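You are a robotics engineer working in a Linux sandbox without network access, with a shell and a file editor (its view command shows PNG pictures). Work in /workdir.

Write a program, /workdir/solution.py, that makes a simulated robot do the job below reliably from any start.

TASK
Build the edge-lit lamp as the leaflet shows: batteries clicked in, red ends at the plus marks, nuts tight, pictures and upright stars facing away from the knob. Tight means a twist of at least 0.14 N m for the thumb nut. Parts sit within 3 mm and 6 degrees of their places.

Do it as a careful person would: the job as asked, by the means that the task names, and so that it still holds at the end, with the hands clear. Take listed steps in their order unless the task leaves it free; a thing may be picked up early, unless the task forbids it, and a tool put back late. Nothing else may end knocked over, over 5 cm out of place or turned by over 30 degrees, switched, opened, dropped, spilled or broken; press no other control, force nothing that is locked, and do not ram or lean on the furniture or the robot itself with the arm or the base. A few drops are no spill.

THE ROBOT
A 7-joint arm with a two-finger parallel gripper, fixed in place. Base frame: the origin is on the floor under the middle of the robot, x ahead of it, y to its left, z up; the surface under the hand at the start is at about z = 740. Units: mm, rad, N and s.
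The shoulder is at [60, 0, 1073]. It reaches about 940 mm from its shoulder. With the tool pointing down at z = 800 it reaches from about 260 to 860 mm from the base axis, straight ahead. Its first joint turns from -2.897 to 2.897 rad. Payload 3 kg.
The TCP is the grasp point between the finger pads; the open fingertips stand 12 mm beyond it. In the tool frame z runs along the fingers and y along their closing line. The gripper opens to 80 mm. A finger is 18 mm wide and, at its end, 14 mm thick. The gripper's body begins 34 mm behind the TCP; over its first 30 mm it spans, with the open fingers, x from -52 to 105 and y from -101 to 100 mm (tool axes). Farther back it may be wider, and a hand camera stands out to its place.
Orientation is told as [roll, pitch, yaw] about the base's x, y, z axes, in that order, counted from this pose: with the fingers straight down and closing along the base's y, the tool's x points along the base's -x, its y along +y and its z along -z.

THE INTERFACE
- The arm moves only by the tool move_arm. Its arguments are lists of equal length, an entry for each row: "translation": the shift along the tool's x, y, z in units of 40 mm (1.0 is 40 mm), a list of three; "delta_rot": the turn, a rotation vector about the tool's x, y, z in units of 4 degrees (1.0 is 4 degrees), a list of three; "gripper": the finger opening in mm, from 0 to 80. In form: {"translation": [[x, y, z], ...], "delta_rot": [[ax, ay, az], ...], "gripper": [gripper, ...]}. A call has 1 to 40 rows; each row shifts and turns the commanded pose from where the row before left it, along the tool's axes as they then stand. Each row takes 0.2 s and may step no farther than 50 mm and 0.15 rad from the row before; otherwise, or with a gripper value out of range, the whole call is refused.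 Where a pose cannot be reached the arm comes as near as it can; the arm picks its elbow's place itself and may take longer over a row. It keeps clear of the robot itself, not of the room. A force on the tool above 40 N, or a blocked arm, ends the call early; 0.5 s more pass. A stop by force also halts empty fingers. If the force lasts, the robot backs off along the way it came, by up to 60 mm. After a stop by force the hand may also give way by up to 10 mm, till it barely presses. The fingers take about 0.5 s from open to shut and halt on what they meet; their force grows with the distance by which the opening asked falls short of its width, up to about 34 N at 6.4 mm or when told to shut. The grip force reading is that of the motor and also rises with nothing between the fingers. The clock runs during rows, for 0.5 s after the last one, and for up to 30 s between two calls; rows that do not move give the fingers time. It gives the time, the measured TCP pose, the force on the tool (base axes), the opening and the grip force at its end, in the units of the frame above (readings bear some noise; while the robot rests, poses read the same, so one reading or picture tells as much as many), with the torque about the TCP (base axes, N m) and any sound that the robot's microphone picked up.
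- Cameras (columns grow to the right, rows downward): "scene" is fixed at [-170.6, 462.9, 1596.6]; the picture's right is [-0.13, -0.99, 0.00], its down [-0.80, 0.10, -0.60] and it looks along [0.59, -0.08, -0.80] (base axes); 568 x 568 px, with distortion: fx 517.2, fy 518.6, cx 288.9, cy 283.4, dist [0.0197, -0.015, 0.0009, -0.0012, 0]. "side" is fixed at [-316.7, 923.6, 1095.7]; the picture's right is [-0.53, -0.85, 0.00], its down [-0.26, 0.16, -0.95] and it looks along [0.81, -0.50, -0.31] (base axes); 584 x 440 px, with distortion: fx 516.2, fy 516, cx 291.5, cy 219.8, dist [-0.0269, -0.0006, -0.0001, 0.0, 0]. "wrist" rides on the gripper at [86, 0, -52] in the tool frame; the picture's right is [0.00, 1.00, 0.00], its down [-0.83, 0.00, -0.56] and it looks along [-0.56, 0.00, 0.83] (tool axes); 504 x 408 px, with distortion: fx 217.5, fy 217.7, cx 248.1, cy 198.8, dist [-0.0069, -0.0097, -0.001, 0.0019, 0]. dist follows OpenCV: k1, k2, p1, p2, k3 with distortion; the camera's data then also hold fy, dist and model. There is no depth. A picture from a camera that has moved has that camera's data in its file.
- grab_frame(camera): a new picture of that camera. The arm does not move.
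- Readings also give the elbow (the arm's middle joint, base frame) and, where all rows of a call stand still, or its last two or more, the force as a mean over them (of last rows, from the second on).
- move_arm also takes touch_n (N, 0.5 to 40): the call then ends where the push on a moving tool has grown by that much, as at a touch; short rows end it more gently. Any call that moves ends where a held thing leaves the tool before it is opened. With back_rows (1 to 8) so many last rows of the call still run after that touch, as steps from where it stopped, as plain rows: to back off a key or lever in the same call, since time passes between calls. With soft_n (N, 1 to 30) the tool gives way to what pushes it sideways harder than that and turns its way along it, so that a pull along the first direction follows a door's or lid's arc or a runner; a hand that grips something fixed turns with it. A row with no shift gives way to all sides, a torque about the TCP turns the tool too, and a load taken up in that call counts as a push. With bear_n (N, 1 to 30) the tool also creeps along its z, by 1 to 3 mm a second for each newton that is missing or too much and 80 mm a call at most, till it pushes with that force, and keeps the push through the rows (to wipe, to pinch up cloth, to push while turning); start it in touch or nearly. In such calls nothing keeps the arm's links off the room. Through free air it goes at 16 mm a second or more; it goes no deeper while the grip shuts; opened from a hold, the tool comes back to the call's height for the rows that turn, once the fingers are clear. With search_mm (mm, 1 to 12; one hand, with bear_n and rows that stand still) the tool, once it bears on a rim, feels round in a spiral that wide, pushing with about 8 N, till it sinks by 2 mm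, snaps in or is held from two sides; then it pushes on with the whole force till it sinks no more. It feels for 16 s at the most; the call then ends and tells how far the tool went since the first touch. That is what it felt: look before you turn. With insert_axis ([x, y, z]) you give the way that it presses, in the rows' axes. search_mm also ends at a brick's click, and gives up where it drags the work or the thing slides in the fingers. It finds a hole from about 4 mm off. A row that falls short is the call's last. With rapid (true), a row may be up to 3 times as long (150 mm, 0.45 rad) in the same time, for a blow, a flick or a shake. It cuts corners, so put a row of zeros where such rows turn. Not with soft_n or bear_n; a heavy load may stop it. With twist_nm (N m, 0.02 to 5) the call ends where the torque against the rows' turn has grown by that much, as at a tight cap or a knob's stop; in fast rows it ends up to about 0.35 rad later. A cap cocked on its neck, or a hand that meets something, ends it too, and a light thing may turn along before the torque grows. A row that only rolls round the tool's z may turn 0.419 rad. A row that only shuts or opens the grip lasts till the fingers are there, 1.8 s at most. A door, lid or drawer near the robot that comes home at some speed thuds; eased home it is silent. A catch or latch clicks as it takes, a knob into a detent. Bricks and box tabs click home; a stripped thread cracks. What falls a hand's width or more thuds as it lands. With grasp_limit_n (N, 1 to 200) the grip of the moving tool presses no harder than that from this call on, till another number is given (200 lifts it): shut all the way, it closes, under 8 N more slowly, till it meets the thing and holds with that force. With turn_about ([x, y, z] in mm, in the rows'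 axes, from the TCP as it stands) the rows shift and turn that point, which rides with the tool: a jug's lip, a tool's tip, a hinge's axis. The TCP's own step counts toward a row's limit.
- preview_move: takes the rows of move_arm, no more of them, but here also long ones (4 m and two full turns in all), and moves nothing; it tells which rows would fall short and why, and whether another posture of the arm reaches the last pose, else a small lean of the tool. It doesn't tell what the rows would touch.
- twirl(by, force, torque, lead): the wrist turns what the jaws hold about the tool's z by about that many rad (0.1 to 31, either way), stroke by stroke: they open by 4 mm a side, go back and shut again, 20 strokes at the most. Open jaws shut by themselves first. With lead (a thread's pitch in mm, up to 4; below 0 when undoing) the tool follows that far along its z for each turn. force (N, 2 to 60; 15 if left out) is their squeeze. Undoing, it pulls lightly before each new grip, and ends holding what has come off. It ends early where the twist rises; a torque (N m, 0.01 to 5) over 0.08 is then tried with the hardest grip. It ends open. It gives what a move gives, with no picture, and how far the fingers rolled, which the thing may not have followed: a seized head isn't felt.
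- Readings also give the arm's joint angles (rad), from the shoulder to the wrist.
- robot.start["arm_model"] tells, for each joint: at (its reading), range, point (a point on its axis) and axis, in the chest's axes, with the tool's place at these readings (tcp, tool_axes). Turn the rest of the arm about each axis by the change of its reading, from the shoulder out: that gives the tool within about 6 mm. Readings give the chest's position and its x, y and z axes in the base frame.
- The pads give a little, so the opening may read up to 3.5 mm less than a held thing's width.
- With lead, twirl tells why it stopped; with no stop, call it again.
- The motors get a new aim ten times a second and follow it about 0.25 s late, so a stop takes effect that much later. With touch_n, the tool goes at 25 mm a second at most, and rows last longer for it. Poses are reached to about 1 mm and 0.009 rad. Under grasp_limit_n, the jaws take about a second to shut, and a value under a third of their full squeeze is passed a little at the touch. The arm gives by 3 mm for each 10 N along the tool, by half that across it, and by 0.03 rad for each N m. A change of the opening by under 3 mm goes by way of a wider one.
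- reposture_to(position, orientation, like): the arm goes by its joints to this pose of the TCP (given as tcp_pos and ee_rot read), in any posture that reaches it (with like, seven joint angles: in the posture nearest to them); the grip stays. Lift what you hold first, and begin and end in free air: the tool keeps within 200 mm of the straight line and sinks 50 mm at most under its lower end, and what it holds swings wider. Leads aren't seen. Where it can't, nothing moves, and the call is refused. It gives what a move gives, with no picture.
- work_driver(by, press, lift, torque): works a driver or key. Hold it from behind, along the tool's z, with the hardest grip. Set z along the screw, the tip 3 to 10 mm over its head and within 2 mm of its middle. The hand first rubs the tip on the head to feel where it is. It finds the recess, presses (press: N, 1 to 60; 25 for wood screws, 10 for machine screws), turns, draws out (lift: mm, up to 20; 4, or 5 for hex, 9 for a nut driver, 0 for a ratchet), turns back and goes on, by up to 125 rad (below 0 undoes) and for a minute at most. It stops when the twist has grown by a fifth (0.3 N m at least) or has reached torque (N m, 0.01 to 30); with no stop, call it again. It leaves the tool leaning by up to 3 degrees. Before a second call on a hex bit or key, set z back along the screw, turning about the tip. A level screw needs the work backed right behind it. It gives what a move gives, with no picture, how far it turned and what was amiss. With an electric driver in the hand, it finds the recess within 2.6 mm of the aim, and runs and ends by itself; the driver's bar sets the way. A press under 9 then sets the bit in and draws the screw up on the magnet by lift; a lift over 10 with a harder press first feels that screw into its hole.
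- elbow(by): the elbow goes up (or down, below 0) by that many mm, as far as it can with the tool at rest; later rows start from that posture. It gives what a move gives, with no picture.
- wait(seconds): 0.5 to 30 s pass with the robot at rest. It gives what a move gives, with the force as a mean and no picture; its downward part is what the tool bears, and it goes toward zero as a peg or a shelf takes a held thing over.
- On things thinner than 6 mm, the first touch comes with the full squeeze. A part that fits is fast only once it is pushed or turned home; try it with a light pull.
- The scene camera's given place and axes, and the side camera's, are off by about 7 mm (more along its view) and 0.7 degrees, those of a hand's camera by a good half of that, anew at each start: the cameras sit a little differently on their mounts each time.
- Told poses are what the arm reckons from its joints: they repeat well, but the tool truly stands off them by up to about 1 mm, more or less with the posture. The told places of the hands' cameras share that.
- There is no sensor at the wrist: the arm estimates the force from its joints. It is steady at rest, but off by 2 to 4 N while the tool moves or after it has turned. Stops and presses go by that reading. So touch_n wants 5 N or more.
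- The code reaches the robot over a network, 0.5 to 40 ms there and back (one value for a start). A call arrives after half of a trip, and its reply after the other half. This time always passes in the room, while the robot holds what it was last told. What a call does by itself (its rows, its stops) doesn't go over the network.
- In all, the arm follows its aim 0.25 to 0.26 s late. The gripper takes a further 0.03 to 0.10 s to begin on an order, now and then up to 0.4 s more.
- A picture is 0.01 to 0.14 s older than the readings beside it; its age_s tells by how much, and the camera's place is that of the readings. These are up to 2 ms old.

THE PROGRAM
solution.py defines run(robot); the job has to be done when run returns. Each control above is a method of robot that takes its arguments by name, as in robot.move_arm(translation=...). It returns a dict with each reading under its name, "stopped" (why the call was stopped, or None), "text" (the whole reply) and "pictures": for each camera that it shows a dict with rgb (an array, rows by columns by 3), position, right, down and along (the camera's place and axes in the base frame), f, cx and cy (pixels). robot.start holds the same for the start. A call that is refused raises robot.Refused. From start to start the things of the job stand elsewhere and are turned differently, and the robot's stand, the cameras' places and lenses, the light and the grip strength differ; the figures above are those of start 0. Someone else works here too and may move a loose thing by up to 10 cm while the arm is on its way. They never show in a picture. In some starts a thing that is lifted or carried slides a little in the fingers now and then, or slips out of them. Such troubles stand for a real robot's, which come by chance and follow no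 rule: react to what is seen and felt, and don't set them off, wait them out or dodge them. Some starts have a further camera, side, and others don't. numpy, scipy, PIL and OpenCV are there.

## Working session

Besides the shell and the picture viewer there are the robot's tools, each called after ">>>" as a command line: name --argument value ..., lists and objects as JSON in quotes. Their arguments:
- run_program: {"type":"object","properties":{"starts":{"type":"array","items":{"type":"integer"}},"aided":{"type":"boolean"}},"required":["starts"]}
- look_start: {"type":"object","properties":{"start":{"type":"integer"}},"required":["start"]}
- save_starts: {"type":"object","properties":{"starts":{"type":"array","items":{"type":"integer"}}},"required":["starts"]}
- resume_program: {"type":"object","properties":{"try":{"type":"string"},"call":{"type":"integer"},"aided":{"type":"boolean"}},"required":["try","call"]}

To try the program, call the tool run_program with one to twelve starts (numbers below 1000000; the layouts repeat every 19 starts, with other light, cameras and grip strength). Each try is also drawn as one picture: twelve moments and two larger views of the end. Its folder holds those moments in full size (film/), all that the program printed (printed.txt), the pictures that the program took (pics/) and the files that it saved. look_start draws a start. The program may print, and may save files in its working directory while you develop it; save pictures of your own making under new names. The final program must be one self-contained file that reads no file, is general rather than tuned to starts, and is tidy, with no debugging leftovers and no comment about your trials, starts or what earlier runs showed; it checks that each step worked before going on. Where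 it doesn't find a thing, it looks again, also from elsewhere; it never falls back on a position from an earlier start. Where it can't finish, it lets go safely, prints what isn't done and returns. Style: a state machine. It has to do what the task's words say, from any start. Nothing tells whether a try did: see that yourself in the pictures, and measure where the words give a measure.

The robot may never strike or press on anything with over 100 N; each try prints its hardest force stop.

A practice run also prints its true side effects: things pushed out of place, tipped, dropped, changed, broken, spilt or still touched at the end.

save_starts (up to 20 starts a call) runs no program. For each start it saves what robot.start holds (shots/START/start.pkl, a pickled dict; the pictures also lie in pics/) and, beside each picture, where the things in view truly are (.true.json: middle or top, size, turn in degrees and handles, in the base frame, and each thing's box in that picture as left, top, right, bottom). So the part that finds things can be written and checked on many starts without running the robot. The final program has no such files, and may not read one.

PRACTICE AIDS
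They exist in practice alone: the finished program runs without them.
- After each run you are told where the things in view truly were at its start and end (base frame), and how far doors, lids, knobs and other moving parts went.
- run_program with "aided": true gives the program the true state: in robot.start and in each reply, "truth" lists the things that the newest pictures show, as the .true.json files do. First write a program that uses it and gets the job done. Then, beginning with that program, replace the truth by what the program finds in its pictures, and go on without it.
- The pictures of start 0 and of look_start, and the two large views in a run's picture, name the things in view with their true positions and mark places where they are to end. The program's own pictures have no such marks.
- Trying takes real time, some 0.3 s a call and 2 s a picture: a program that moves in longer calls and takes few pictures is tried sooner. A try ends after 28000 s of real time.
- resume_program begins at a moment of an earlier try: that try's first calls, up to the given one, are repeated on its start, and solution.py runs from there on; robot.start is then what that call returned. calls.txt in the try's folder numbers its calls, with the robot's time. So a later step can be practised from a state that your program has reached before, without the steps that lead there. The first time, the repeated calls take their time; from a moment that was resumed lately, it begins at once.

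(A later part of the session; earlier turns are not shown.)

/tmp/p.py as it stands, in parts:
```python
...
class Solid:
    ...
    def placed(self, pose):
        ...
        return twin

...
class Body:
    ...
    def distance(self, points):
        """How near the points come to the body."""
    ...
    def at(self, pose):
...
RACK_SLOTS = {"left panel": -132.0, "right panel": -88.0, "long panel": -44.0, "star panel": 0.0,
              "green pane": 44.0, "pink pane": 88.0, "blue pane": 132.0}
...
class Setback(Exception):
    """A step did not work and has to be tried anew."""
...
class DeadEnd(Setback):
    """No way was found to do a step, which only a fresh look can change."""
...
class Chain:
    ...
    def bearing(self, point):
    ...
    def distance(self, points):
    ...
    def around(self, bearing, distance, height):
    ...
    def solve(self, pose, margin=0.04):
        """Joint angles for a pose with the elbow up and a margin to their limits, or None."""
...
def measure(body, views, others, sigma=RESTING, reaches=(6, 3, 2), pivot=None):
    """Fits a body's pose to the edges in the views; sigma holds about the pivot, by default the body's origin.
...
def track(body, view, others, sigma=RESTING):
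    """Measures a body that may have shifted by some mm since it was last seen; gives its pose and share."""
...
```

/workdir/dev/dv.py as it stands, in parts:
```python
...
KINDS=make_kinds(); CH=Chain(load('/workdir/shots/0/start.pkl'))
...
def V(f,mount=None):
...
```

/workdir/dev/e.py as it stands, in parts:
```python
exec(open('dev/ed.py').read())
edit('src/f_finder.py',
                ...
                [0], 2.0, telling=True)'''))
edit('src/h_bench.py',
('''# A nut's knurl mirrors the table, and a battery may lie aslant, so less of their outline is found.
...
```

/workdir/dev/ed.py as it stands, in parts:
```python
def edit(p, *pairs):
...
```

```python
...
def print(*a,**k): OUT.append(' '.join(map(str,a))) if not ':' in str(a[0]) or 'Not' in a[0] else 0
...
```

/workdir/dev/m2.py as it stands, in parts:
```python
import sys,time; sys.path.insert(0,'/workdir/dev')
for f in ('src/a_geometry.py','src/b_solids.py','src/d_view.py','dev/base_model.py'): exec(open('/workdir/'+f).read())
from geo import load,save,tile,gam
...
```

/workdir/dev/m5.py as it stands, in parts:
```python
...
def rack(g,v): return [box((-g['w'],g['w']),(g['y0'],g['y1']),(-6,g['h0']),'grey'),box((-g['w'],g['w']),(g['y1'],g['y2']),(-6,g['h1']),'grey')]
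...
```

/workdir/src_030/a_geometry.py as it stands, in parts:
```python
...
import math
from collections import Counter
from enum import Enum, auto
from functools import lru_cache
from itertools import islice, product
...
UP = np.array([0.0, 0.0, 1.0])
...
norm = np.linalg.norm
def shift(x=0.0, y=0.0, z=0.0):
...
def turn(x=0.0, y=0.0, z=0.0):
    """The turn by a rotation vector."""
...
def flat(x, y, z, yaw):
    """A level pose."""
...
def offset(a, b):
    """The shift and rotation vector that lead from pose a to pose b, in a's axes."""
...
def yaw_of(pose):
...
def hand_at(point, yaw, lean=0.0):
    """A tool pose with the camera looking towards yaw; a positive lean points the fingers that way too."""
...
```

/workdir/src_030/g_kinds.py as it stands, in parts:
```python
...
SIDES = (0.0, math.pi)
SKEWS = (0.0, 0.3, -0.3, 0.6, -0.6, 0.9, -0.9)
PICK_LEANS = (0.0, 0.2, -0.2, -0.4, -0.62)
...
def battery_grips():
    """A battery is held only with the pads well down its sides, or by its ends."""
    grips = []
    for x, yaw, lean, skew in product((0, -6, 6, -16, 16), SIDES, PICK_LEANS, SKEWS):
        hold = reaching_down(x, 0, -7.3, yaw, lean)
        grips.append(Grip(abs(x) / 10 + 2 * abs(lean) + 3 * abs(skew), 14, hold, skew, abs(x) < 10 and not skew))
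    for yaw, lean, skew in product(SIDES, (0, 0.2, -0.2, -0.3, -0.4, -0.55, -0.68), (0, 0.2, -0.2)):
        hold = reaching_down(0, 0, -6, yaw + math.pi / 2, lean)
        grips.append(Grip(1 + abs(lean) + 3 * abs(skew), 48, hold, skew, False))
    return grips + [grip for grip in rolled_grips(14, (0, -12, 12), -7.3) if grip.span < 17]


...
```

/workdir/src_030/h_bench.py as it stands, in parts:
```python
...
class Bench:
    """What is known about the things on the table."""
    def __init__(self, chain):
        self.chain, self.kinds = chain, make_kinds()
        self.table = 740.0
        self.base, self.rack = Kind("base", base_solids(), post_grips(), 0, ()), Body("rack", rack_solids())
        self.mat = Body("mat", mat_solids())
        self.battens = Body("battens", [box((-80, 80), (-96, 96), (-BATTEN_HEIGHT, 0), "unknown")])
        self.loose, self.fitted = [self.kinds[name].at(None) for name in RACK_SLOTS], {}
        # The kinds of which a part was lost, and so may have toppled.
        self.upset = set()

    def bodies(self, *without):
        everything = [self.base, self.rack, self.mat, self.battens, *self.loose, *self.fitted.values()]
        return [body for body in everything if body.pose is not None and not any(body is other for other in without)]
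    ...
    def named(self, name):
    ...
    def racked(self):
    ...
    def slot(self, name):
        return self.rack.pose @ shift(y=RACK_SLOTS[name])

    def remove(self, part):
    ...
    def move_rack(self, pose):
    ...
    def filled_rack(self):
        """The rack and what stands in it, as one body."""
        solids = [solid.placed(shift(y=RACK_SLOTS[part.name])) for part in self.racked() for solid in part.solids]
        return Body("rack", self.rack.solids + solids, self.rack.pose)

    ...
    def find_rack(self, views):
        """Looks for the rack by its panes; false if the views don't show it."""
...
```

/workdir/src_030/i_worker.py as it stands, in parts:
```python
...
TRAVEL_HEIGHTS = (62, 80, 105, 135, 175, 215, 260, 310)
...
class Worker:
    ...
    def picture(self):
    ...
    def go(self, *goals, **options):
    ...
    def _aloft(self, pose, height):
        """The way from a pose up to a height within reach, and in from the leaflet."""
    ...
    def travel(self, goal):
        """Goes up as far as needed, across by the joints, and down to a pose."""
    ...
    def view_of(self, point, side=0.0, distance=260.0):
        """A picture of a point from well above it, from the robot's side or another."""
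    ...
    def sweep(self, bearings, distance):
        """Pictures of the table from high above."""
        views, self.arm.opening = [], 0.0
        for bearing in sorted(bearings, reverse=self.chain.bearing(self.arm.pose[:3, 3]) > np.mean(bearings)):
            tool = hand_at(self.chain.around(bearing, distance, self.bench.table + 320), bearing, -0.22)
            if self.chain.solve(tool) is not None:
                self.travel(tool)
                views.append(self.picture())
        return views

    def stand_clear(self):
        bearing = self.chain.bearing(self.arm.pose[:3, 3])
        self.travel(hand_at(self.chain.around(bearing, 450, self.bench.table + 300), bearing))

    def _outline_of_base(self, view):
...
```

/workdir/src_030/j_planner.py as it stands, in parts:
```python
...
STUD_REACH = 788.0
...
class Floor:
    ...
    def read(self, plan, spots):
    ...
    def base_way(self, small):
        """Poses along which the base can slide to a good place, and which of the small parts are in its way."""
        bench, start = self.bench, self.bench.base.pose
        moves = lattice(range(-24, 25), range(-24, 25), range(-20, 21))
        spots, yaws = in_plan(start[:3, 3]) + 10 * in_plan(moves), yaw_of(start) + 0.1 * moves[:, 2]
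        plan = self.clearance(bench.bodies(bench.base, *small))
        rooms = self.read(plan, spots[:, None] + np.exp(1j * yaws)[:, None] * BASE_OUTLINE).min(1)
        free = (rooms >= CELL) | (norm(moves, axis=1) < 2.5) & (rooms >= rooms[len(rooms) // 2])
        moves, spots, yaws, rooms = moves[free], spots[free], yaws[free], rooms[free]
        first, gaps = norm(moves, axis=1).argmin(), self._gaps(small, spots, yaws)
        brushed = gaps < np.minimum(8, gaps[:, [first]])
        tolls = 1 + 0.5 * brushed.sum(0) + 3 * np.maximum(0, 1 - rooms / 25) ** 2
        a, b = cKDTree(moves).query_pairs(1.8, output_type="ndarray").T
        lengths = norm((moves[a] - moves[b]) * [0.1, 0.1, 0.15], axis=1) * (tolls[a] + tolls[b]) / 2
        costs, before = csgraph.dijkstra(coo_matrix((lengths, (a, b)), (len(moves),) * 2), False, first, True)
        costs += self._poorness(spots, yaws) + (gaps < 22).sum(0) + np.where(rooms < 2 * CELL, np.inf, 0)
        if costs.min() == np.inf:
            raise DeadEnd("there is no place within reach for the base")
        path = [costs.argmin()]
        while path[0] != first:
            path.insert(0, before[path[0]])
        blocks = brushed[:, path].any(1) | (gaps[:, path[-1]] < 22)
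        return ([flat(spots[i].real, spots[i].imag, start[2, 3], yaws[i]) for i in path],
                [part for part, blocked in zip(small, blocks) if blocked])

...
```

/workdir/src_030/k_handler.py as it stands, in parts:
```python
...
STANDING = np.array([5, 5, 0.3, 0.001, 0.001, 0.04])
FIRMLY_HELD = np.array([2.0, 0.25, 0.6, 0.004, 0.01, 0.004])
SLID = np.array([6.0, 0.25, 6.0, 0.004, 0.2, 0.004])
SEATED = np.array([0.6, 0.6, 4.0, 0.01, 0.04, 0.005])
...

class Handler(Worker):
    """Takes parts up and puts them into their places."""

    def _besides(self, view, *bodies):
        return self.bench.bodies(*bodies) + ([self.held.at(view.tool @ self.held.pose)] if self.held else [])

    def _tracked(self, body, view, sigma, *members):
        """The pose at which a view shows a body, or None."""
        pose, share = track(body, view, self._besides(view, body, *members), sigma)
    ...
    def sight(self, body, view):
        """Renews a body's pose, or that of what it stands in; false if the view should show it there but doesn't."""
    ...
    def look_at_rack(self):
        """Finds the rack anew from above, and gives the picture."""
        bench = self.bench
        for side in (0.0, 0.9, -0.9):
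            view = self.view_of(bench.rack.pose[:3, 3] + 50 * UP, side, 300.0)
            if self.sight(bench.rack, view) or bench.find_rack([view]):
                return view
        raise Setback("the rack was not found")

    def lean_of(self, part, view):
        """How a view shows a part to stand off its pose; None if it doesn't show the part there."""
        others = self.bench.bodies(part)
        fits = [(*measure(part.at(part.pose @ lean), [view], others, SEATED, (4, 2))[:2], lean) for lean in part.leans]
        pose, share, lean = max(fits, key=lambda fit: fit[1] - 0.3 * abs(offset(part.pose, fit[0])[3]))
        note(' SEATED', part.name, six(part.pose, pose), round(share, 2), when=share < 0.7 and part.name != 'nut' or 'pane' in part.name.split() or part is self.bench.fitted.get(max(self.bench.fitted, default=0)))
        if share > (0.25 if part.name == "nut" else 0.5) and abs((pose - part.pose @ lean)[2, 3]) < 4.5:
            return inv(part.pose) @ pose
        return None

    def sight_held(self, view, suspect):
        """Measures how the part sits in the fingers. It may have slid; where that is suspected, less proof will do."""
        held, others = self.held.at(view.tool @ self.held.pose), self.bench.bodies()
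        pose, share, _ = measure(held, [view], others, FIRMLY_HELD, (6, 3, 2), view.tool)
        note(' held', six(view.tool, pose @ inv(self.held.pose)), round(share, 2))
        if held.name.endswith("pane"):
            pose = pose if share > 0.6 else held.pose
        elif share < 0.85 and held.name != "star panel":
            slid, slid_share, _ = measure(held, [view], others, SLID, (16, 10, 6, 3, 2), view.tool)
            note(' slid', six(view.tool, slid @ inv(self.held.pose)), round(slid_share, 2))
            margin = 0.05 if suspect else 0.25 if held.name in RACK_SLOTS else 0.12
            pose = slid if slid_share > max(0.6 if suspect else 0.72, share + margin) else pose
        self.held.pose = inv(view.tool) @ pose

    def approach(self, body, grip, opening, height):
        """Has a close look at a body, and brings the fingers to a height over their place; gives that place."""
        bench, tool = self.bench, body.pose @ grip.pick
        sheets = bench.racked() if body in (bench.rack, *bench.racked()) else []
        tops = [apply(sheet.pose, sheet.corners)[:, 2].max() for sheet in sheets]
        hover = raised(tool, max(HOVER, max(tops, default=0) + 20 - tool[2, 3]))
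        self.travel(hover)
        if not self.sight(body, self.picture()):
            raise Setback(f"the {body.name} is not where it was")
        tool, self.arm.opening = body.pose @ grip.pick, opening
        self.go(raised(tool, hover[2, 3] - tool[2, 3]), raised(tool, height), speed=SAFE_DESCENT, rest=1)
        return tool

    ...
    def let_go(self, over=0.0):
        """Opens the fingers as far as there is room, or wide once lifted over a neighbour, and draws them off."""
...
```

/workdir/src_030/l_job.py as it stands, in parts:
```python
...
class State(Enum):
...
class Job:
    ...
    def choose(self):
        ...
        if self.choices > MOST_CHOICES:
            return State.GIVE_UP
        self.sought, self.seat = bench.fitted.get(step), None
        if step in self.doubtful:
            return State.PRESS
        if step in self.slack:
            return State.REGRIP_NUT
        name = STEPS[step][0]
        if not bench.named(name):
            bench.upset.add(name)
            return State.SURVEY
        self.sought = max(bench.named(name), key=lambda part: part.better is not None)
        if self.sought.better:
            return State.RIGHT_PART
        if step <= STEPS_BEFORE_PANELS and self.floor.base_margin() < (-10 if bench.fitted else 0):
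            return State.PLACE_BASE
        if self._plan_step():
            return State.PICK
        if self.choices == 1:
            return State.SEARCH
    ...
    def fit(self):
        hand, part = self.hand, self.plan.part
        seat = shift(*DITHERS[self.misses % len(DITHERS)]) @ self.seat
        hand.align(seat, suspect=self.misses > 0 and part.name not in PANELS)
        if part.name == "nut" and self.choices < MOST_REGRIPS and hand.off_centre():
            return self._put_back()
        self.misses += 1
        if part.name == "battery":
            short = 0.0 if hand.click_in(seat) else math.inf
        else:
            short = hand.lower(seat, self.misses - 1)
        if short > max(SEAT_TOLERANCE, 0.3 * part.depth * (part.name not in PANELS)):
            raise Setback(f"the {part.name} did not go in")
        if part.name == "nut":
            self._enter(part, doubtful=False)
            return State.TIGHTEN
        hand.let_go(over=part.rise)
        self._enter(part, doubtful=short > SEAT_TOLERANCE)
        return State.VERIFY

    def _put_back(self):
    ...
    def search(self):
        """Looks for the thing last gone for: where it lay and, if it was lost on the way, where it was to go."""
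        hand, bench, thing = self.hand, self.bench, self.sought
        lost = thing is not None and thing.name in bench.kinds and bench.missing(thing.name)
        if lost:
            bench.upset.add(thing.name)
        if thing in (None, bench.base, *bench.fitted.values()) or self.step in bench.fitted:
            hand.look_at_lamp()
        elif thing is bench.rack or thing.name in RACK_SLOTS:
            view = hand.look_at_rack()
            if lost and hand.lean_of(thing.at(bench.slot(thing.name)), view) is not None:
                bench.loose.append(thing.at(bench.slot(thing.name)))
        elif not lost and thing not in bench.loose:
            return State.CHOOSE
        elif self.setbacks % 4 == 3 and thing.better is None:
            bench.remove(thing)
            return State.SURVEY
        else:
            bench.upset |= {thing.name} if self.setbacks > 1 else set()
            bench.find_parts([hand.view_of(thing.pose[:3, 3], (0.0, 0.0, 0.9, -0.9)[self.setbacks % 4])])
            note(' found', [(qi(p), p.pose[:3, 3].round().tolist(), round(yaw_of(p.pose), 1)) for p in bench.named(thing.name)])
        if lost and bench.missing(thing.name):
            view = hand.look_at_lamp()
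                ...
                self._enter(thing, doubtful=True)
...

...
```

>>> run_program --starts '[120]'

```text
start 120: the program ran to its end; ended at 15 s after 22 calls; force stops 0; side effects: none; picture: runs/031_start120/film.png
truly, at the start (base frame, mm): lamp base middle [216.0, 688.0, 769.0], turned -22.0 degrees; green light bar middle [-63.0, 504.0, 749.0], turned 6.0 degrees; pink light bar middle [69.0, 440.0, 749.0], turned -17.0 degrees; blue light bar middle [-120.0, 442.0, 749.0], turned -178.0 degrees; short panel middle [469.0, 480.0, 763.0], turned -3.0 degrees; short panel middle [472.0, 524.0, 763.0], turned -3.0 degrees; long panel middle [474.0, 567.0, 763.0], turned -3.0 degrees; star panel middle [477.0, 611.0, 763.0], turned -3.0 degrees; green pane middle [479.0, 655.0, 786.0], turned -3.0 degrees; pink pane middle [481.0, 699.0, 805.0], turned -3.0 degrees; blue pane middle [484.0, 743.0, 822.0], turned -3.0 degrees; slotted deck middle [-79.0, 723.0, 773.0], turned 0.0 degrees; battery middle [352.0, 403.0, 747.0], turned 158.0 degrees; battery middle [-15.0, 584.0, 747.0], turned -96.0 degrees; battery middle [53.0, 579.0, 747.0], turned -108.0 degrees; thumb nut middle [156.0, 414.0, 747.0], turned -15.0 degrees
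truly, at the end (base frame, mm): lamp base middle [216.0, 688.0, 769.0], turned -22.0 degrees; green light bar middle [-63.0, 504.0, 749.0], turned 6.0 degrees; pink light bar middle [69.0, 440.0, 749.0], turned -17.0 degrees; blue light bar middle [-120.0, 442.0, 749.0], turned -178.0 degrees; short panel middle [469.0, 480.0, 763.0], turned -3.0 degrees; short panel middle [472.0, 524.0, 763.0], turned -3.0 degrees; long panel middle [474.0, 567.0, 763.0], turned -3.0 degrees; star panel middle [477.0, 611.0, 763.0], turned -3.0 degrees; green pane middle [479.0, 655.0, 786.0], turned -3.0 degrees; pink pane middle [481.0, 699.0, 805.0], turned -3.0 degrees; blue pane middle [484.0, 743.0, 822.0], turned -3.0 degrees; slotted deck middle [-79.0, 723.0, 773.0], turned 0.0 degrees; battery middle [352.0, 403.0, 747.0], turned 158.0 degrees; battery middle [-15.0, 584.0, 747.0], turned -96.0 degrees; battery middle [53.0, 579.0, 747.0], turned -108.0 degrees; thumb nut middle [156.0, 414.0, 747.0], turned -15.0 degrees
[[-2.86, 2.86], [-1.73, 1.73], [-2.86, 2.86], [0.1, 3.04], [-2.86, 2.86], [-0.58, 3.12], [-3.65, 2.08]] [  60.   -0. 1073.] [1114.4  100.  1590.5]
2.19 470 1060 -0.22 [ 2.19 -0.09  0.    2.17  0.    1.28 -0.  ] every row is in reach
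2.19 520 1060 -0.22 [ 2.19  0.06  0.    1.99  0.    1.31 -0.  ] every row is in reach
2.0 470 1060 -0.22 [ 2.   -0.09  0.    2.17  0.    1.28 -0.  ] every row is in reach
1.5 470 1060 -0.22 [ 1.5  -0.09  0.    2.17  0.    1.28 -0.  ] every row is in reach
2.19 470 1060 0 [ 2.19 -0.22  0.    2.34  0.    1.02 -0.  ] every row is in reach
2.19 470 900 0 [ 2.19  0.06  0.    2.5   0.    0.58 -0.  ] every row is in reach
2.19 400 800 0 [ 2.19  0.22  0.    2.71  0.    0.22 -0.  ] every row is in reach
2.4 600 1060 -0.22 [ 2.4   0.3   0.    1.66 -0.    1.4  -0.  ] every row is in reach
refused 2.19 it found no way there; nothing moved [ 1.967  0.054  0.161  1.979 -0.021  1.326  0.019] [-212.   444.7 1066. ]
ok 2.0 [ 1.88  -0.093  0.115  2.169  0.012  1.285 -0.012] [-135.3  427.2 1060.1]
ok 1.5 [ 1.576 -0.093 -0.073  2.169 -0.009  1.283  0.007] [  93.1  468.6 1059.6]
ok 1.1 [ 1.183 -0.093 -0.08   2.169 -0.003  1.285  0.003] [ 272.4  418.8 1059.7]
```

```bash
cd /workdir; python - <<'E'
exec(open('dev/ed.py').read())
edit('src/a_geometry.py',("from collections import Counter\n","from collections import Counter\nfrom contextlib import suppress\n"))
edit('src/i_worker.py',
("""            if self.chain.solve(tool) is not None:
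                self.travel(tool)
                views.append(self.picture())
        return views
""","""            if self.chain.solve(tool) is not None:
                with suppress(self.arm.robot.Refused):
                    self.travel(tool)
                    views.append(self.picture())
        return views
"""),
("""        bearing = self.chain.bearing(self.arm.pose[:3, 3])
        self.travel(hand_at(self.chain.around(bearing, 450, self.bench.table + 300), bearing))
""","""        self.go(*self._aloft(self.arm.aim, TRAVEL_HEIGHTS[-1]))
"""))
edit('src/h_bench.py',
("""        self.upset = set()
""","""        self.upset = set()
        # How far along its slot of the rack a sheet stands, once it has fallen back in.
        self.slides = Counter()
"""),
("        return self.rack.pose @ shift(y=RACK_SLOTS[name])\n","        return self.rack.pose @ shift(self.slides[name], RACK_SLOTS[name])\n"),
("""        solids = [solid.placed(shift(y=RACK_SLOTS[part.name])) for part in self.racked() for solid in part.solids]
""","""        solids = [solid.placed(shift(self.slides[part.name], RACK_SLOTS[part.name]))
                  for part in self.racked() for solid in part.solids]
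"""))
edit('src/g_kinds.py',
("product((0, -6, 6, -16, 16), SIDES, PICK_LEANS, SKEWS)","product((0, -6, 6, -16, 16, -21, 21), SIDES, PICK_LEANS, SKEWS)"))
edit('src/j_planner.py',
("""        blocks = brushed[:, path].any(1) | (gaps[:, path[-1]] < 22)
""","""        # The base can lag as it turns, and a nudge would put a far part out of reach.
        far = np.array([bench.chain.distance(part.pose[:3, 3]) > STUD_REACH for part in small], bool)
        blocks = brushed[:, path].any(1) | (gaps[:, path[-1]] < 22) | far & (gaps[:, path].min(1) < 35)
"""))
edit('src/k_handler.py',
("""SLID = np.array""","""HELD_TRUE = np.array([2.0, 0.01, 0.6, 0.0001, 0.01, 0.0001])
IN_SLOT = np.array([3.0, 0.6, 0.5, 0.02, 0.005, 0.005])
SLID = np.array"""),
("""        held, others = self.held.at(view.tool @ self.held.pose), self.bench.bodies()
        pose, share, _ = measure(held, [view], others, FIRMLY_HELD, (6, 3, 2), view.tool)
""","""        held, others = self.held.at(view.tool @ self.held.pose), self.bench.bodies()
        faint = held.name == "star panel"
        pose, share, _ = measure(held, [view], others, HELD_TRUE if faint else FIRMLY_HELD, (6, 3, 2), view.tool)
"""),
("""        elif share < 0.85 and held.name != "star panel":""","""        elif share < 0.85 and not faint:"""),
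("""    def approach(self, body""","""    def square_camera(self):
        \"\"\"A sheet lies true between the pads, so the skew that the held one seems to have is the camera's.\"\"\"
        normal = self.held.pose[:3, 1] * np.sign(self.held.pose[1, 1])
        self.mount = shift(y=-normal @ self.held.pose[:3, 3]) @ turn(z=normal[0]) @ self.mount

    def approach(self, body"""),
("""        \"\"\"Finds the rack anew from above, and gives the picture.\"\"\"
        bench = self.bench
        for side in (0.0, 0.9, -0.9):
            view = self.view_of(bench.rack.pose[:3, 3] + 50 * UP, side, 300.0)
            if self.sight(bench.rack, view) or bench.find_rack([view]):
                return view
        raise Setback("the rack was not found")
""","""        \"\"\"Finds the rack anew from above, and gives the picture.\"\"\"
        bench = self.bench
        for side in (0.0, 0.9, -0.9):
            view = self.view_of(bench.rack.pose[:3, 3] + 50 * UP, side, 300.0)
            if self.sight(bench.rack, view) or bench.find_rack([view]):
                return view
        raise Setback("the rack was not found")

    def look_in_slot(self, sheet):
        \"\"\"Looks for a sheet all along its slot of the rack, from several sides if need be, and notes its place.\"\"\"
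        bench, view = self.bench, self.look_at_rack()
        middle = bench.rack.pose @ shift(y=RACK_SLOTS[sheet.name])
        for side in (None, 0.9, -0.9):
            view = view if side is None else self.view_of(middle[:3, 3] + 30 * UP, side, 260.0)
            slide = slide_in_slot(sheet.at(middle), view, bench.bodies(sheet))
            note(' slot', sheet.name, slide)
            if slide is not None:
                bench.remove(sheet)
                bench.slides[sheet.name] = slide
                bench.loose.append(sheet.at(bench.slot(sheet.name)))
                return
"""),
("""class Handler(Worker):""","""def slide_in_slot(sheet, view, others):
    \"\"\"How far along its slot a view shows a sheet to stand; None if it doesn't show it there.\"\"\"
    fits = [measure(sheet.at(sheet.pose @ shift(x)), [view], others, IN_SLOT, (4, 2))[:2] for x in range(-40, 41, 4)]
    slide, share = max(((offset(sheet.pose, pose)[0], share) for pose, share in fits),
                       key=lambda fit: fit[1] - abs(fit[0]) / 400)
    note(' slide', round(slide, 1), round(share, 2))
    return slide if share > 0.5 else None


class Handler(Worker):"""))
edit('src/l_job.py',
("""        if not bench.named(name):
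            bench.upset.add(name)
            return State.SURVEY
""","""        if not bench.named(name) and name in RACK_SLOTS:
            self.sought = bench.kinds[name]
            raise DeadEnd(f"the {name} was not found")
        if not bench.named(name):
            bench.upset.add(name)
            return State.SURVEY
"""),
("""        elif thing is bench.rack or thing.name in RACK_SLOTS:
            view = hand.look_at_rack()
            if lost and hand.lean_of(thing.at(bench.slot(thing.name)), view) is not None:
                bench.loose.append(thing.at(bench.slot(thing.name)))
""","""        elif thing is bench.rack:
            hand.look_at_rack()
        elif thing.name in RACK_SLOTS:
            hand.look_in_slot(next(iter(bench.named(thing.name)), thing))
"""),
("""            return State.TIGHTEN
        hand.let_go(over=part.rise)
""","""            return State.TIGHTEN
        if part.name in ("left panel", "right panel"):
            hand.square_camera()
        hand.let_go(over=part.rise)
"""))
E
cat > /tmp/a.py <<'E'
exec(open('/workdir/dev/dv.py').read())
def note(*a,**k): print('   ',*a,end='')
def t(d,n,names):
    v=V((d,n)); rack=[b for b in v.bodies if b.name=='rack'][0]
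    B=Bench(CH); B.rack.pose=rack.pose; B.loose=[b for b in v.bodies if b.name in RACK_SLOTS and norm((b.pose-rack.pose@shift(y=RACK_SLOTS[b.name]))[:2,3])<15]
    p,s=track(B.filled_rack(),v,[b for b in v.bodies if b is not rack and b not in B.loose],STANDING)
    if s>.6: B.move_rack(flat(*p[:2,3],rack.pose[2,3],yaw_of(p)))
    print(d,n,round(s,2),[b.name for b in B.loose])
    for nm in names or RACK_SLOTS:
        t0=time.time(); print(' ',nm,end=''); slide_in_slot(KINDS[nm].at(B.slot(nm)),v,[b for b in v.bodies if b.name!=nm and b.name!='rack']+[B.rack]); print(f' {time.time()-t0:.1f}s')
t('030_start120',455,None)
import re
for d in ('027_start102','030_start104','030_start114'):
    L=open(f'/workdir/runs/{d}/log.txt').read()
    m=re.findall(r'STATE (?:SEARCH|PULL_RACK) \n(?:.*\n){1,40}?  (\d+) picture\n seen rack.*\n(?: SEATED|  state)',L); print(d,m)
    for n in m[:1]: t(d,int(n),None)
E
python /tmp/a.py
```

```text
030_start120 455 0.91 ['green pane']
  left panel     slide 25.0 0.13 1.0s
  right panel     slide 0.0 0.07 1.2s
  long panel     slide 0.0 0.07 1.1s
  star panel     slide 2.2 0.03 1.0s
  green pane     slide -0.0 1.0 1.0s
  pink pane     slide 7.0 1.0 0.6s
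  blue pane     slide 12.7 0.1 0.4s
027_start102 ['263', '432']
027_start102 263 0.61 ['left panel', 'right panel', 'long panel', 'star panel', 'green pane', 'pink pane', 'blue pane']
  left panel     slide 0.0 0.32 1.1s
  right panel     slide -0.3 0.54 1.1s
  long panel     slide -0.1 0.97 0.9s
  star panel     slide -0.0 0.69 1.1s
  green pane     slide 0.2 1.0 1.1s
  pink pane     slide 0.2 1.0 0.7s
  blue pane     slide 0.5 1.0 1.4s
030_start104 []
030_start114 ['464', '476']
030_start114 464 0.98 ['green pane', 'pink pane', 'blue pane']
  left panel     slide -0.0 0.31 1.4s
  right panel     slide 0.0 0.21 0.7s
  long panel     slide 0.0 0.21 0.8s
  star panel     slide -0.0 0.0 0.4s
  green pane     slide 0.0 1.0 0.7s
  pink pane     slide 0.0 1.0 0.6s
  blue pane     slide 0.0 0.96 0.6s
```

```bash
cd /workdir; show(){ f=runs/030_start$1/log.txt; a=$(grep -n "$2" $f | head -1 | cut -d: -f1); sed -n "$((a-$3)),$((a+$4))p" $f | grep "^STEP\|^ seen\|held\|slid\|entered\|short\|level\|SETBACK\|PROUD\|found\|posture\|picture" | grep -v "RAW\|^  [0-9]* t" | cut -c1-150 | sed 's/  */ /g' | tr '\n' '|' | sed 's/| \([0-9]*\) picture|/\n\1:/g'; echo; echo; }; show 117 "battery did not go in" 32 50; show 119 "fingers met something" 14 75; python dev/st.py 030 2>&1 | tail -22 | cut -c1-200
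```

```text
 198 picture| found [(0, [568.0, 463.0, 747.0], 2.6), (0, [602.0, 513.0, 747.0], -3.0)]|STEP 4 battery cost 0.4 grip [0. 0. 5.] [ 0. 0. -1.] 1.0 skew [0. 0. 0.]
201: seen battery [ 0.1 -0.6 -0. 0. 0.2 -7.8] 0.81
210: seen base [-0.6 -0.4 0.3 -0.3 0.3 -0.5] 0.83| held [-0.5 0.1 -0.3 -0.2 2.5 0.9] 0.68| slid [ 0.2 0.2 0.7 -0.2 117.3 1. ] 0.83
212: seen base [ 0. -0.2 0.4 -0.5 0.2 0.2] 0.81| held [-0.1 0.1 0. -0. 0. 0.3] 0.94| short 1.4 None|SETBACK the battery did not go in
219: seen base [ 0.4 0.1 -0.1 -0.2 0. 0.2] 0.92
222: seen base [-0.6 0.1 0.4 -0.5 0.4 0.4] 0.82| held [-0.1 0. -0.1 -0. 0.6 0.1] 0.94| short 1.2 None|SETBACK the battery did not go in|STEP 4 battery cost 0.3 grip [0. 0. 5.] [ 0. 0. -1.] 1.0 skew [0. 0. 0.]
236: seen battery [-0.6 -0. -0. 0. -0.2 -7.1] 0.81
245: seen base [-0.2 -0.1 0.3 -0.3 0.3 -0.4] 0.85| held [-0.2 0.2 0. -0.3 2.1 1.4] 0.71| slid [-0.1 0.2 0. -0.3 6.8 1.1] 0.76|

 seen deck [-0.5 -0.9 0.2 0.7 -0.2 4.1] 1.0|STEP 12 nut cost 0.0 grip [ 0. 0. 15.] [ 0. 0. -1.] 0.9 skew [0. 0. 0.]
418: seen nut [ 0.2 -11.8 0.3 0. 0. 44.5] 1.0| posture 0 1.0 [ 0.2 0.1 0.3 0. 0. 39.2]|SETBACK the fingers met something on the way down to the nut
427: found [(0, [406.0, 349.0, 741.0], -0.1), (2, [410.0, 391.0, 741.0], 0.0), (1, [406.0, 432.0, 741.0], -3.1)]|STEP 12 nut PARK cost 2.9 grip [ 0. 0. 14.] [ 0. 0. -1.] -0.0 skew [0. 0. 0.3]
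430: seen nut [-0.3 -0.8 0.4 0.1 0. 20.2] 0.91| posture 2 0.89 [ 0.5 1.4 0.4 0. 0. 19.4]
446: found [(0, [406.0, 349.0, 741.0], -0.1), (1, [406.0, 432.0, 741.0], -3.1), (2, [225.0, 646.0, 740.0], 0.0)]|STEP 12 nut PARK cost 1.7 grip [ 0. 0. 17.] [-0.39 0. -0.92] -0.9 skew [0. 0. 0.]
449: seen nut [-1.3 -0.8 0. 0. -0. 55.1] 0.45| posture 0 0.97 [ 0.4 0.3 0.1 0. 0. -28.3]|SETBACK the nut is not where it was|STEP 12 nut PARK cost 0.4 grip [ 0. -4. 16.] [ 0. 0.47 -0.88] -0.0 skew [0. 0. 0.]
454: seen nut [-0.5 -1.7 0.7 0.2 -0. 9. ] 0.86| posture 2 0.86 [ 0. -0.7 0.4 0. 0. 5.6]|

b 104:35>20 104:54>-28 104:42>-53 104:53>-57 104:57>-32 104:32>-38 104:38>1 106:34>-30 106:72>-37 106:37>-48 106:48>-44 106:44>23 111:31>22 111:60>-26 111:26>-58 111:58>-42 111:42>19 113:36>-31 113:65
p 104:52>1 106:63>-30 111:50>-37 111:37>5 113:58>-41 113:41>8 114:102>-30 116:50>-42 116:42>-42 116:42>-11 117:76>-34 117:48>-60 117:51>-23 118:53>22 119:83>-23
g 111:51>-9 116:52>8 117:43>-46 117:46>-57 117:57>-46 117:65>-77 117:77>-4 119:65>20
104:-0.4/0.0/0.8 106:-1.3/-1.6/-1.8 111:-1.8/-0.2/0.0 113:0.2/0.6/-1.7 114:-1.5/-1.4/-0.5 116:0.2/0.1/0.5 117:1.7/-0.1/0.2 118:-0.2/-1.6/-1.4 119:1.4/2.0/-0.3
```

```bash
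cd /workdir && ls && wc -l src/*.py && cat build.sh final.sh
```

```text
build.sh
dev
final.sh
pics
runs
shots
solution.py
src
src_016
src_020
src_021
src_025
src_027
src_029
src_030
src_ctx4
start0
tr.py
   108 src/a_geometry.py
   104 src/b_solids.py
   103 src/c_parts.py
   203 src/d_view.py
   146 src/e_arm.py
   180 src/f_finder.py
   234 src/g_kinds.py
   162 src/h_bench.py
   146 src/i_worker.py
   239 src/j_planner.py
   355 src/k_handler.py
   443 src/l_job.py
  2423 total
#!/bin/bash
# build.sh FILES... -> solution.py
cd /workdir; cat "$@" > solution.py; python -c "import ast;ast.parse(open('solution.py').read())" && wc -l solution.py
#!/bin/bash
# final.sh -> solution.py without the development lines
cd /workdir; cat src/[a-z]_*.py | grep -v '^ *note(' > ${1:-solution.py}; python -c "import ast;ast.parse(open('${1:-solution.py}').read())" && wc -l ${1:-solution.py}
```

```bash
cd /workdir && ./final.sh /tmp/final.py && awk 'length>120' /tmp/final.py; python dev/unused.py; ./build.sh src/[a-z]_*.py dev/hooks.py && (timeout 560 python dev/ghost.py 0:19 > /tmp/ghost.txt 2>&1; tail -c 2500 /tmp/ghost.txt)
```

```text
2397 /tmp/final.py
once: ['give_up', 'recover', 'finish', 'pull_deck', 'iter', 'return_rack', 'reversed', 'super', 'right_part', 'Exception', 'place_base', 'property', 'survey', 'regrip_nut', 'park', 'straighten', 'pull_rack', 'verify', 'choose']
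2478 solution.py
) pink pane(0.6 [ 21. 109.] -0.3) green pane(4.3 [-55.  77.] 0.6) The lamp is built. 106s
11/11: base[-35.  -9. 200.] [FIT battery: finger=-1.6] park-battery(4.9) pink pane(0.6 [ 21. 109.] -0.3) The lamp is built. 36s
16/16: park-battery(1.0) base[-28. -28. 200.] [FIT battery: finger=-1.6] park-battery(2.1) pulldeck pink pane(1.8 [ 21. 109.] 0.0) The lamp is built. 24s
multiprocessing.pool.RemoteTraceback: 
"""
Traceback (most recent call last):
  File "/workdir/dev/ghost.py", line 98, in ghost
    job.run(State.CHOOSE)
    ~~~~~~~^^^^^^^^^^^^^^
  File "/workdir/src/l_job.py", line 62, in run
    state = getattr(self, state.name.lower())()
  File "/workdir/src/l_job.py", line 401, in search
    hand.look_in_slot(next(iter(bench.named(thing.name)), thing))
    ~~~~~~~~~~~~~~~~~^^^^^^^^^^^^^^^^^^^^^^^^^^^^^^^^^^^^^^^^^^^^
  File "/workdir/src/k_handler.py", line 104, in look_in_slot
    slide = slide_in_slot(sheet.at(middle), view, bench.bodies(sheet))
  File "/workdir/src/k_handler.py", line 28, in slide_in_slot
    fits = [measure(sheet.at(sheet.pose @ shift(x)), [view], others, IN_SLOT, (4, 2))[:2] for x in range(-40, 41, 4)]
            ~~~~~~~^^^^^^^^^^^^^^^^^^^^^^^^^^^^^^^^^^^^^^^^^^^^^^^^^^^^^^^^^^^^^^^^^^
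  File "/workdir/src/f_finder.py", line 98, in measure
    cameras = [inv(view.pose) @ pivot for view in views]
                   ^^^^^^^^^
AttributeError: 'NoneType' object has no attribute 'pose'
"""

The above exception was the direct cause of the following exception:

Traceback (most recent call last):
  File "/workdir/dev/ghost.py", line 109, in <module>
    out(Pool(2).map(ghost,L,1)[:6],2)
        ~~~~~~~~~~~^^^^^^^^^^^
AttributeError: 'NoneType' object has no attribute 'pose'
```

```bash
cd /workdir && diff -r src_030 src | head -220
```

```text
diff -r src_030/a_geometry.py src/a_geometry.py
8a9
> from contextlib import suppress
diff -r src_030/g_kinds.py src/g_kinds.py
50c50
<     for x, yaw, lean, skew in product((0, -6, 6, -16, 16), SIDES, PICK_LEANS, SKEWS):
---
>     for x, yaw, lean, skew in product((0, -6, 6, -16, 16, -21, 21), SIDES, PICK_LEANS, SKEWS):
diff -r src_030/h_bench.py src/h_bench.py
26a27,28
>         # How far along its slot of the rack a sheet stands, once it has fallen back in.
>         self.slides = Counter()
43c45
<         return self.rack.pose @ shift(y=RACK_SLOTS[name])
---
>         return self.rack.pose @ shift(self.slides[name], RACK_SLOTS[name])
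71c73,74
<         solids = [solid.placed(shift(y=RACK_SLOTS[part.name])) for part in self.racked() for solid in part.solids]
---
>         solids = [solid.placed(shift(self.slides[part.name], RACK_SLOTS[part.name]))
>                   for part in self.racked() for solid in part.solids]
diff -r src_030/i_worker.py src/i_worker.py
95,96c95,97
<                 self.travel(tool)
<                 views.append(self.picture())
---
>                 with suppress(self.arm.robot.Refused):
>                     self.travel(tool)
>                     views.append(self.picture())
100,101c101
<         bearing = self.chain.bearing(self.arm.pose[:3, 3])
<         self.travel(hand_at(self.chain.around(bearing, 450, self.bench.table + 300), bearing))
---
>         self.go(*self._aloft(self.arm.aim, TRAVEL_HEIGHTS[-1]))
diff -r src_030/j_planner.py src/j_planner.py
205c205,207
<         blocks = brushed[:, path].any(1) | (gaps[:, path[-1]] < 22)
---
>         # The base can lag as it turns, and a nudge would put a far part out of reach.
>         far = np.array([bench.chain.distance(part.pose[:3, 3]) > STUD_REACH for part in small], bool)
>         blocks = brushed[:, path].any(1) | (gaps[:, path[-1]] < 22) | far & (gaps[:, path].min(1) < 35)
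diff -r src_030/k_handler.py src/k_handler.py
6a7,8
> HELD_TRUE = np.array([2.0, 0.01, 0.6, 0.0001, 0.01, 0.0001])
> IN_SLOT = np.array([3.0, 0.6, 0.5, 0.02, 0.005, 0.005])
23a26,34
> def slide_in_slot(sheet, view, others):
>     """How far along its slot a view shows a sheet to stand; None if it doesn't show it there."""
>     fits = [measure(sheet.at(sheet.pose @ shift(x)), [view], others, IN_SLOT, (4, 2))[:2] for x in range(-40, 41, 4)]
>     slide, share = max(((offset(sheet.pose, pose)[0], share) for pose, share in fits),
>                        key=lambda fit: fit[1] - abs(fit[0]) / 400)
>     note(' slide', round(slide, 1), round(share, 2))
>     return slide if share > 0.5 else None
> 
> 
86a98,111
>     def look_in_slot(self, sheet):
>         """Looks for a sheet all along its slot of the rack, from several sides if need be, and notes its place."""
>         bench, view = self.bench, self.look_at_rack()
>         middle = bench.rack.pose @ shift(y=RACK_SLOTS[sheet.name])
>         for side in (None, 0.9, -0.9):
>             view = view if side is None else self.view_of(middle[:3, 3] + 30 * UP, side, 260.0)
>             slide = slide_in_slot(sheet.at(middle), view, bench.bodies(sheet))
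>             note(' slot', sheet.name, slide)
>             if slide is not None:
>                 bench.remove(sheet)
>                 bench.slides[sheet.name] = slide
>                 bench.loose.append(sheet.at(bench.slot(sheet.name)))
>                 return
> 
100c125,126
<         pose, share, _ = measure(held, [view], others, FIRMLY_HELD, (6, 3, 2), view.tool)
---
>         faint = held.name == "star panel"
>         pose, share, _ = measure(held, [view], others, HELD_TRUE if faint else FIRMLY_HELD, (6, 3, 2), view.tool)
104c130
<         elif share < 0.85 and held.name != "star panel":
---
>         elif share < 0.85 and not faint:
109a136,140
> 
>     def square_camera(self):
>         """A sheet lies true between the pads, so the skew that the held one seems to have is the camera's."""
>         normal = self.held.pose[:3, 1] * np.sign(self.held.pose[1, 1])
>         self.mount = shift(y=-normal @ self.held.pose[:3, 3]) @ turn(z=normal[0]) @ self.mount
diff -r src_030/l_job.py src/l_job.py
123a124,126
>         if not bench.named(name) and name in RACK_SLOTS:
>             self.sought = bench.kinds[name]
>             raise DeadEnd(f"the {name} was not found")
271a275,276
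>         if part.name in ("left panel", "right panel"):
>             hand.square_camera()
393,396c398,401
<         elif thing is bench.rack or thing.name in RACK_SLOTS:
<             view = hand.look_at_rack()
<             if lost and hand.lean_of(thing.at(bench.slot(thing.name)), view) is not None:
<                 bench.loose.append(thing.at(bench.slot(thing.name)))
---
>         elif thing is bench.rack:
>             hand.look_at_rack()
>         elif thing.name in RACK_SLOTS:
>             hand.look_in_slot(next(iter(bench.named(thing.name)), thing))
```

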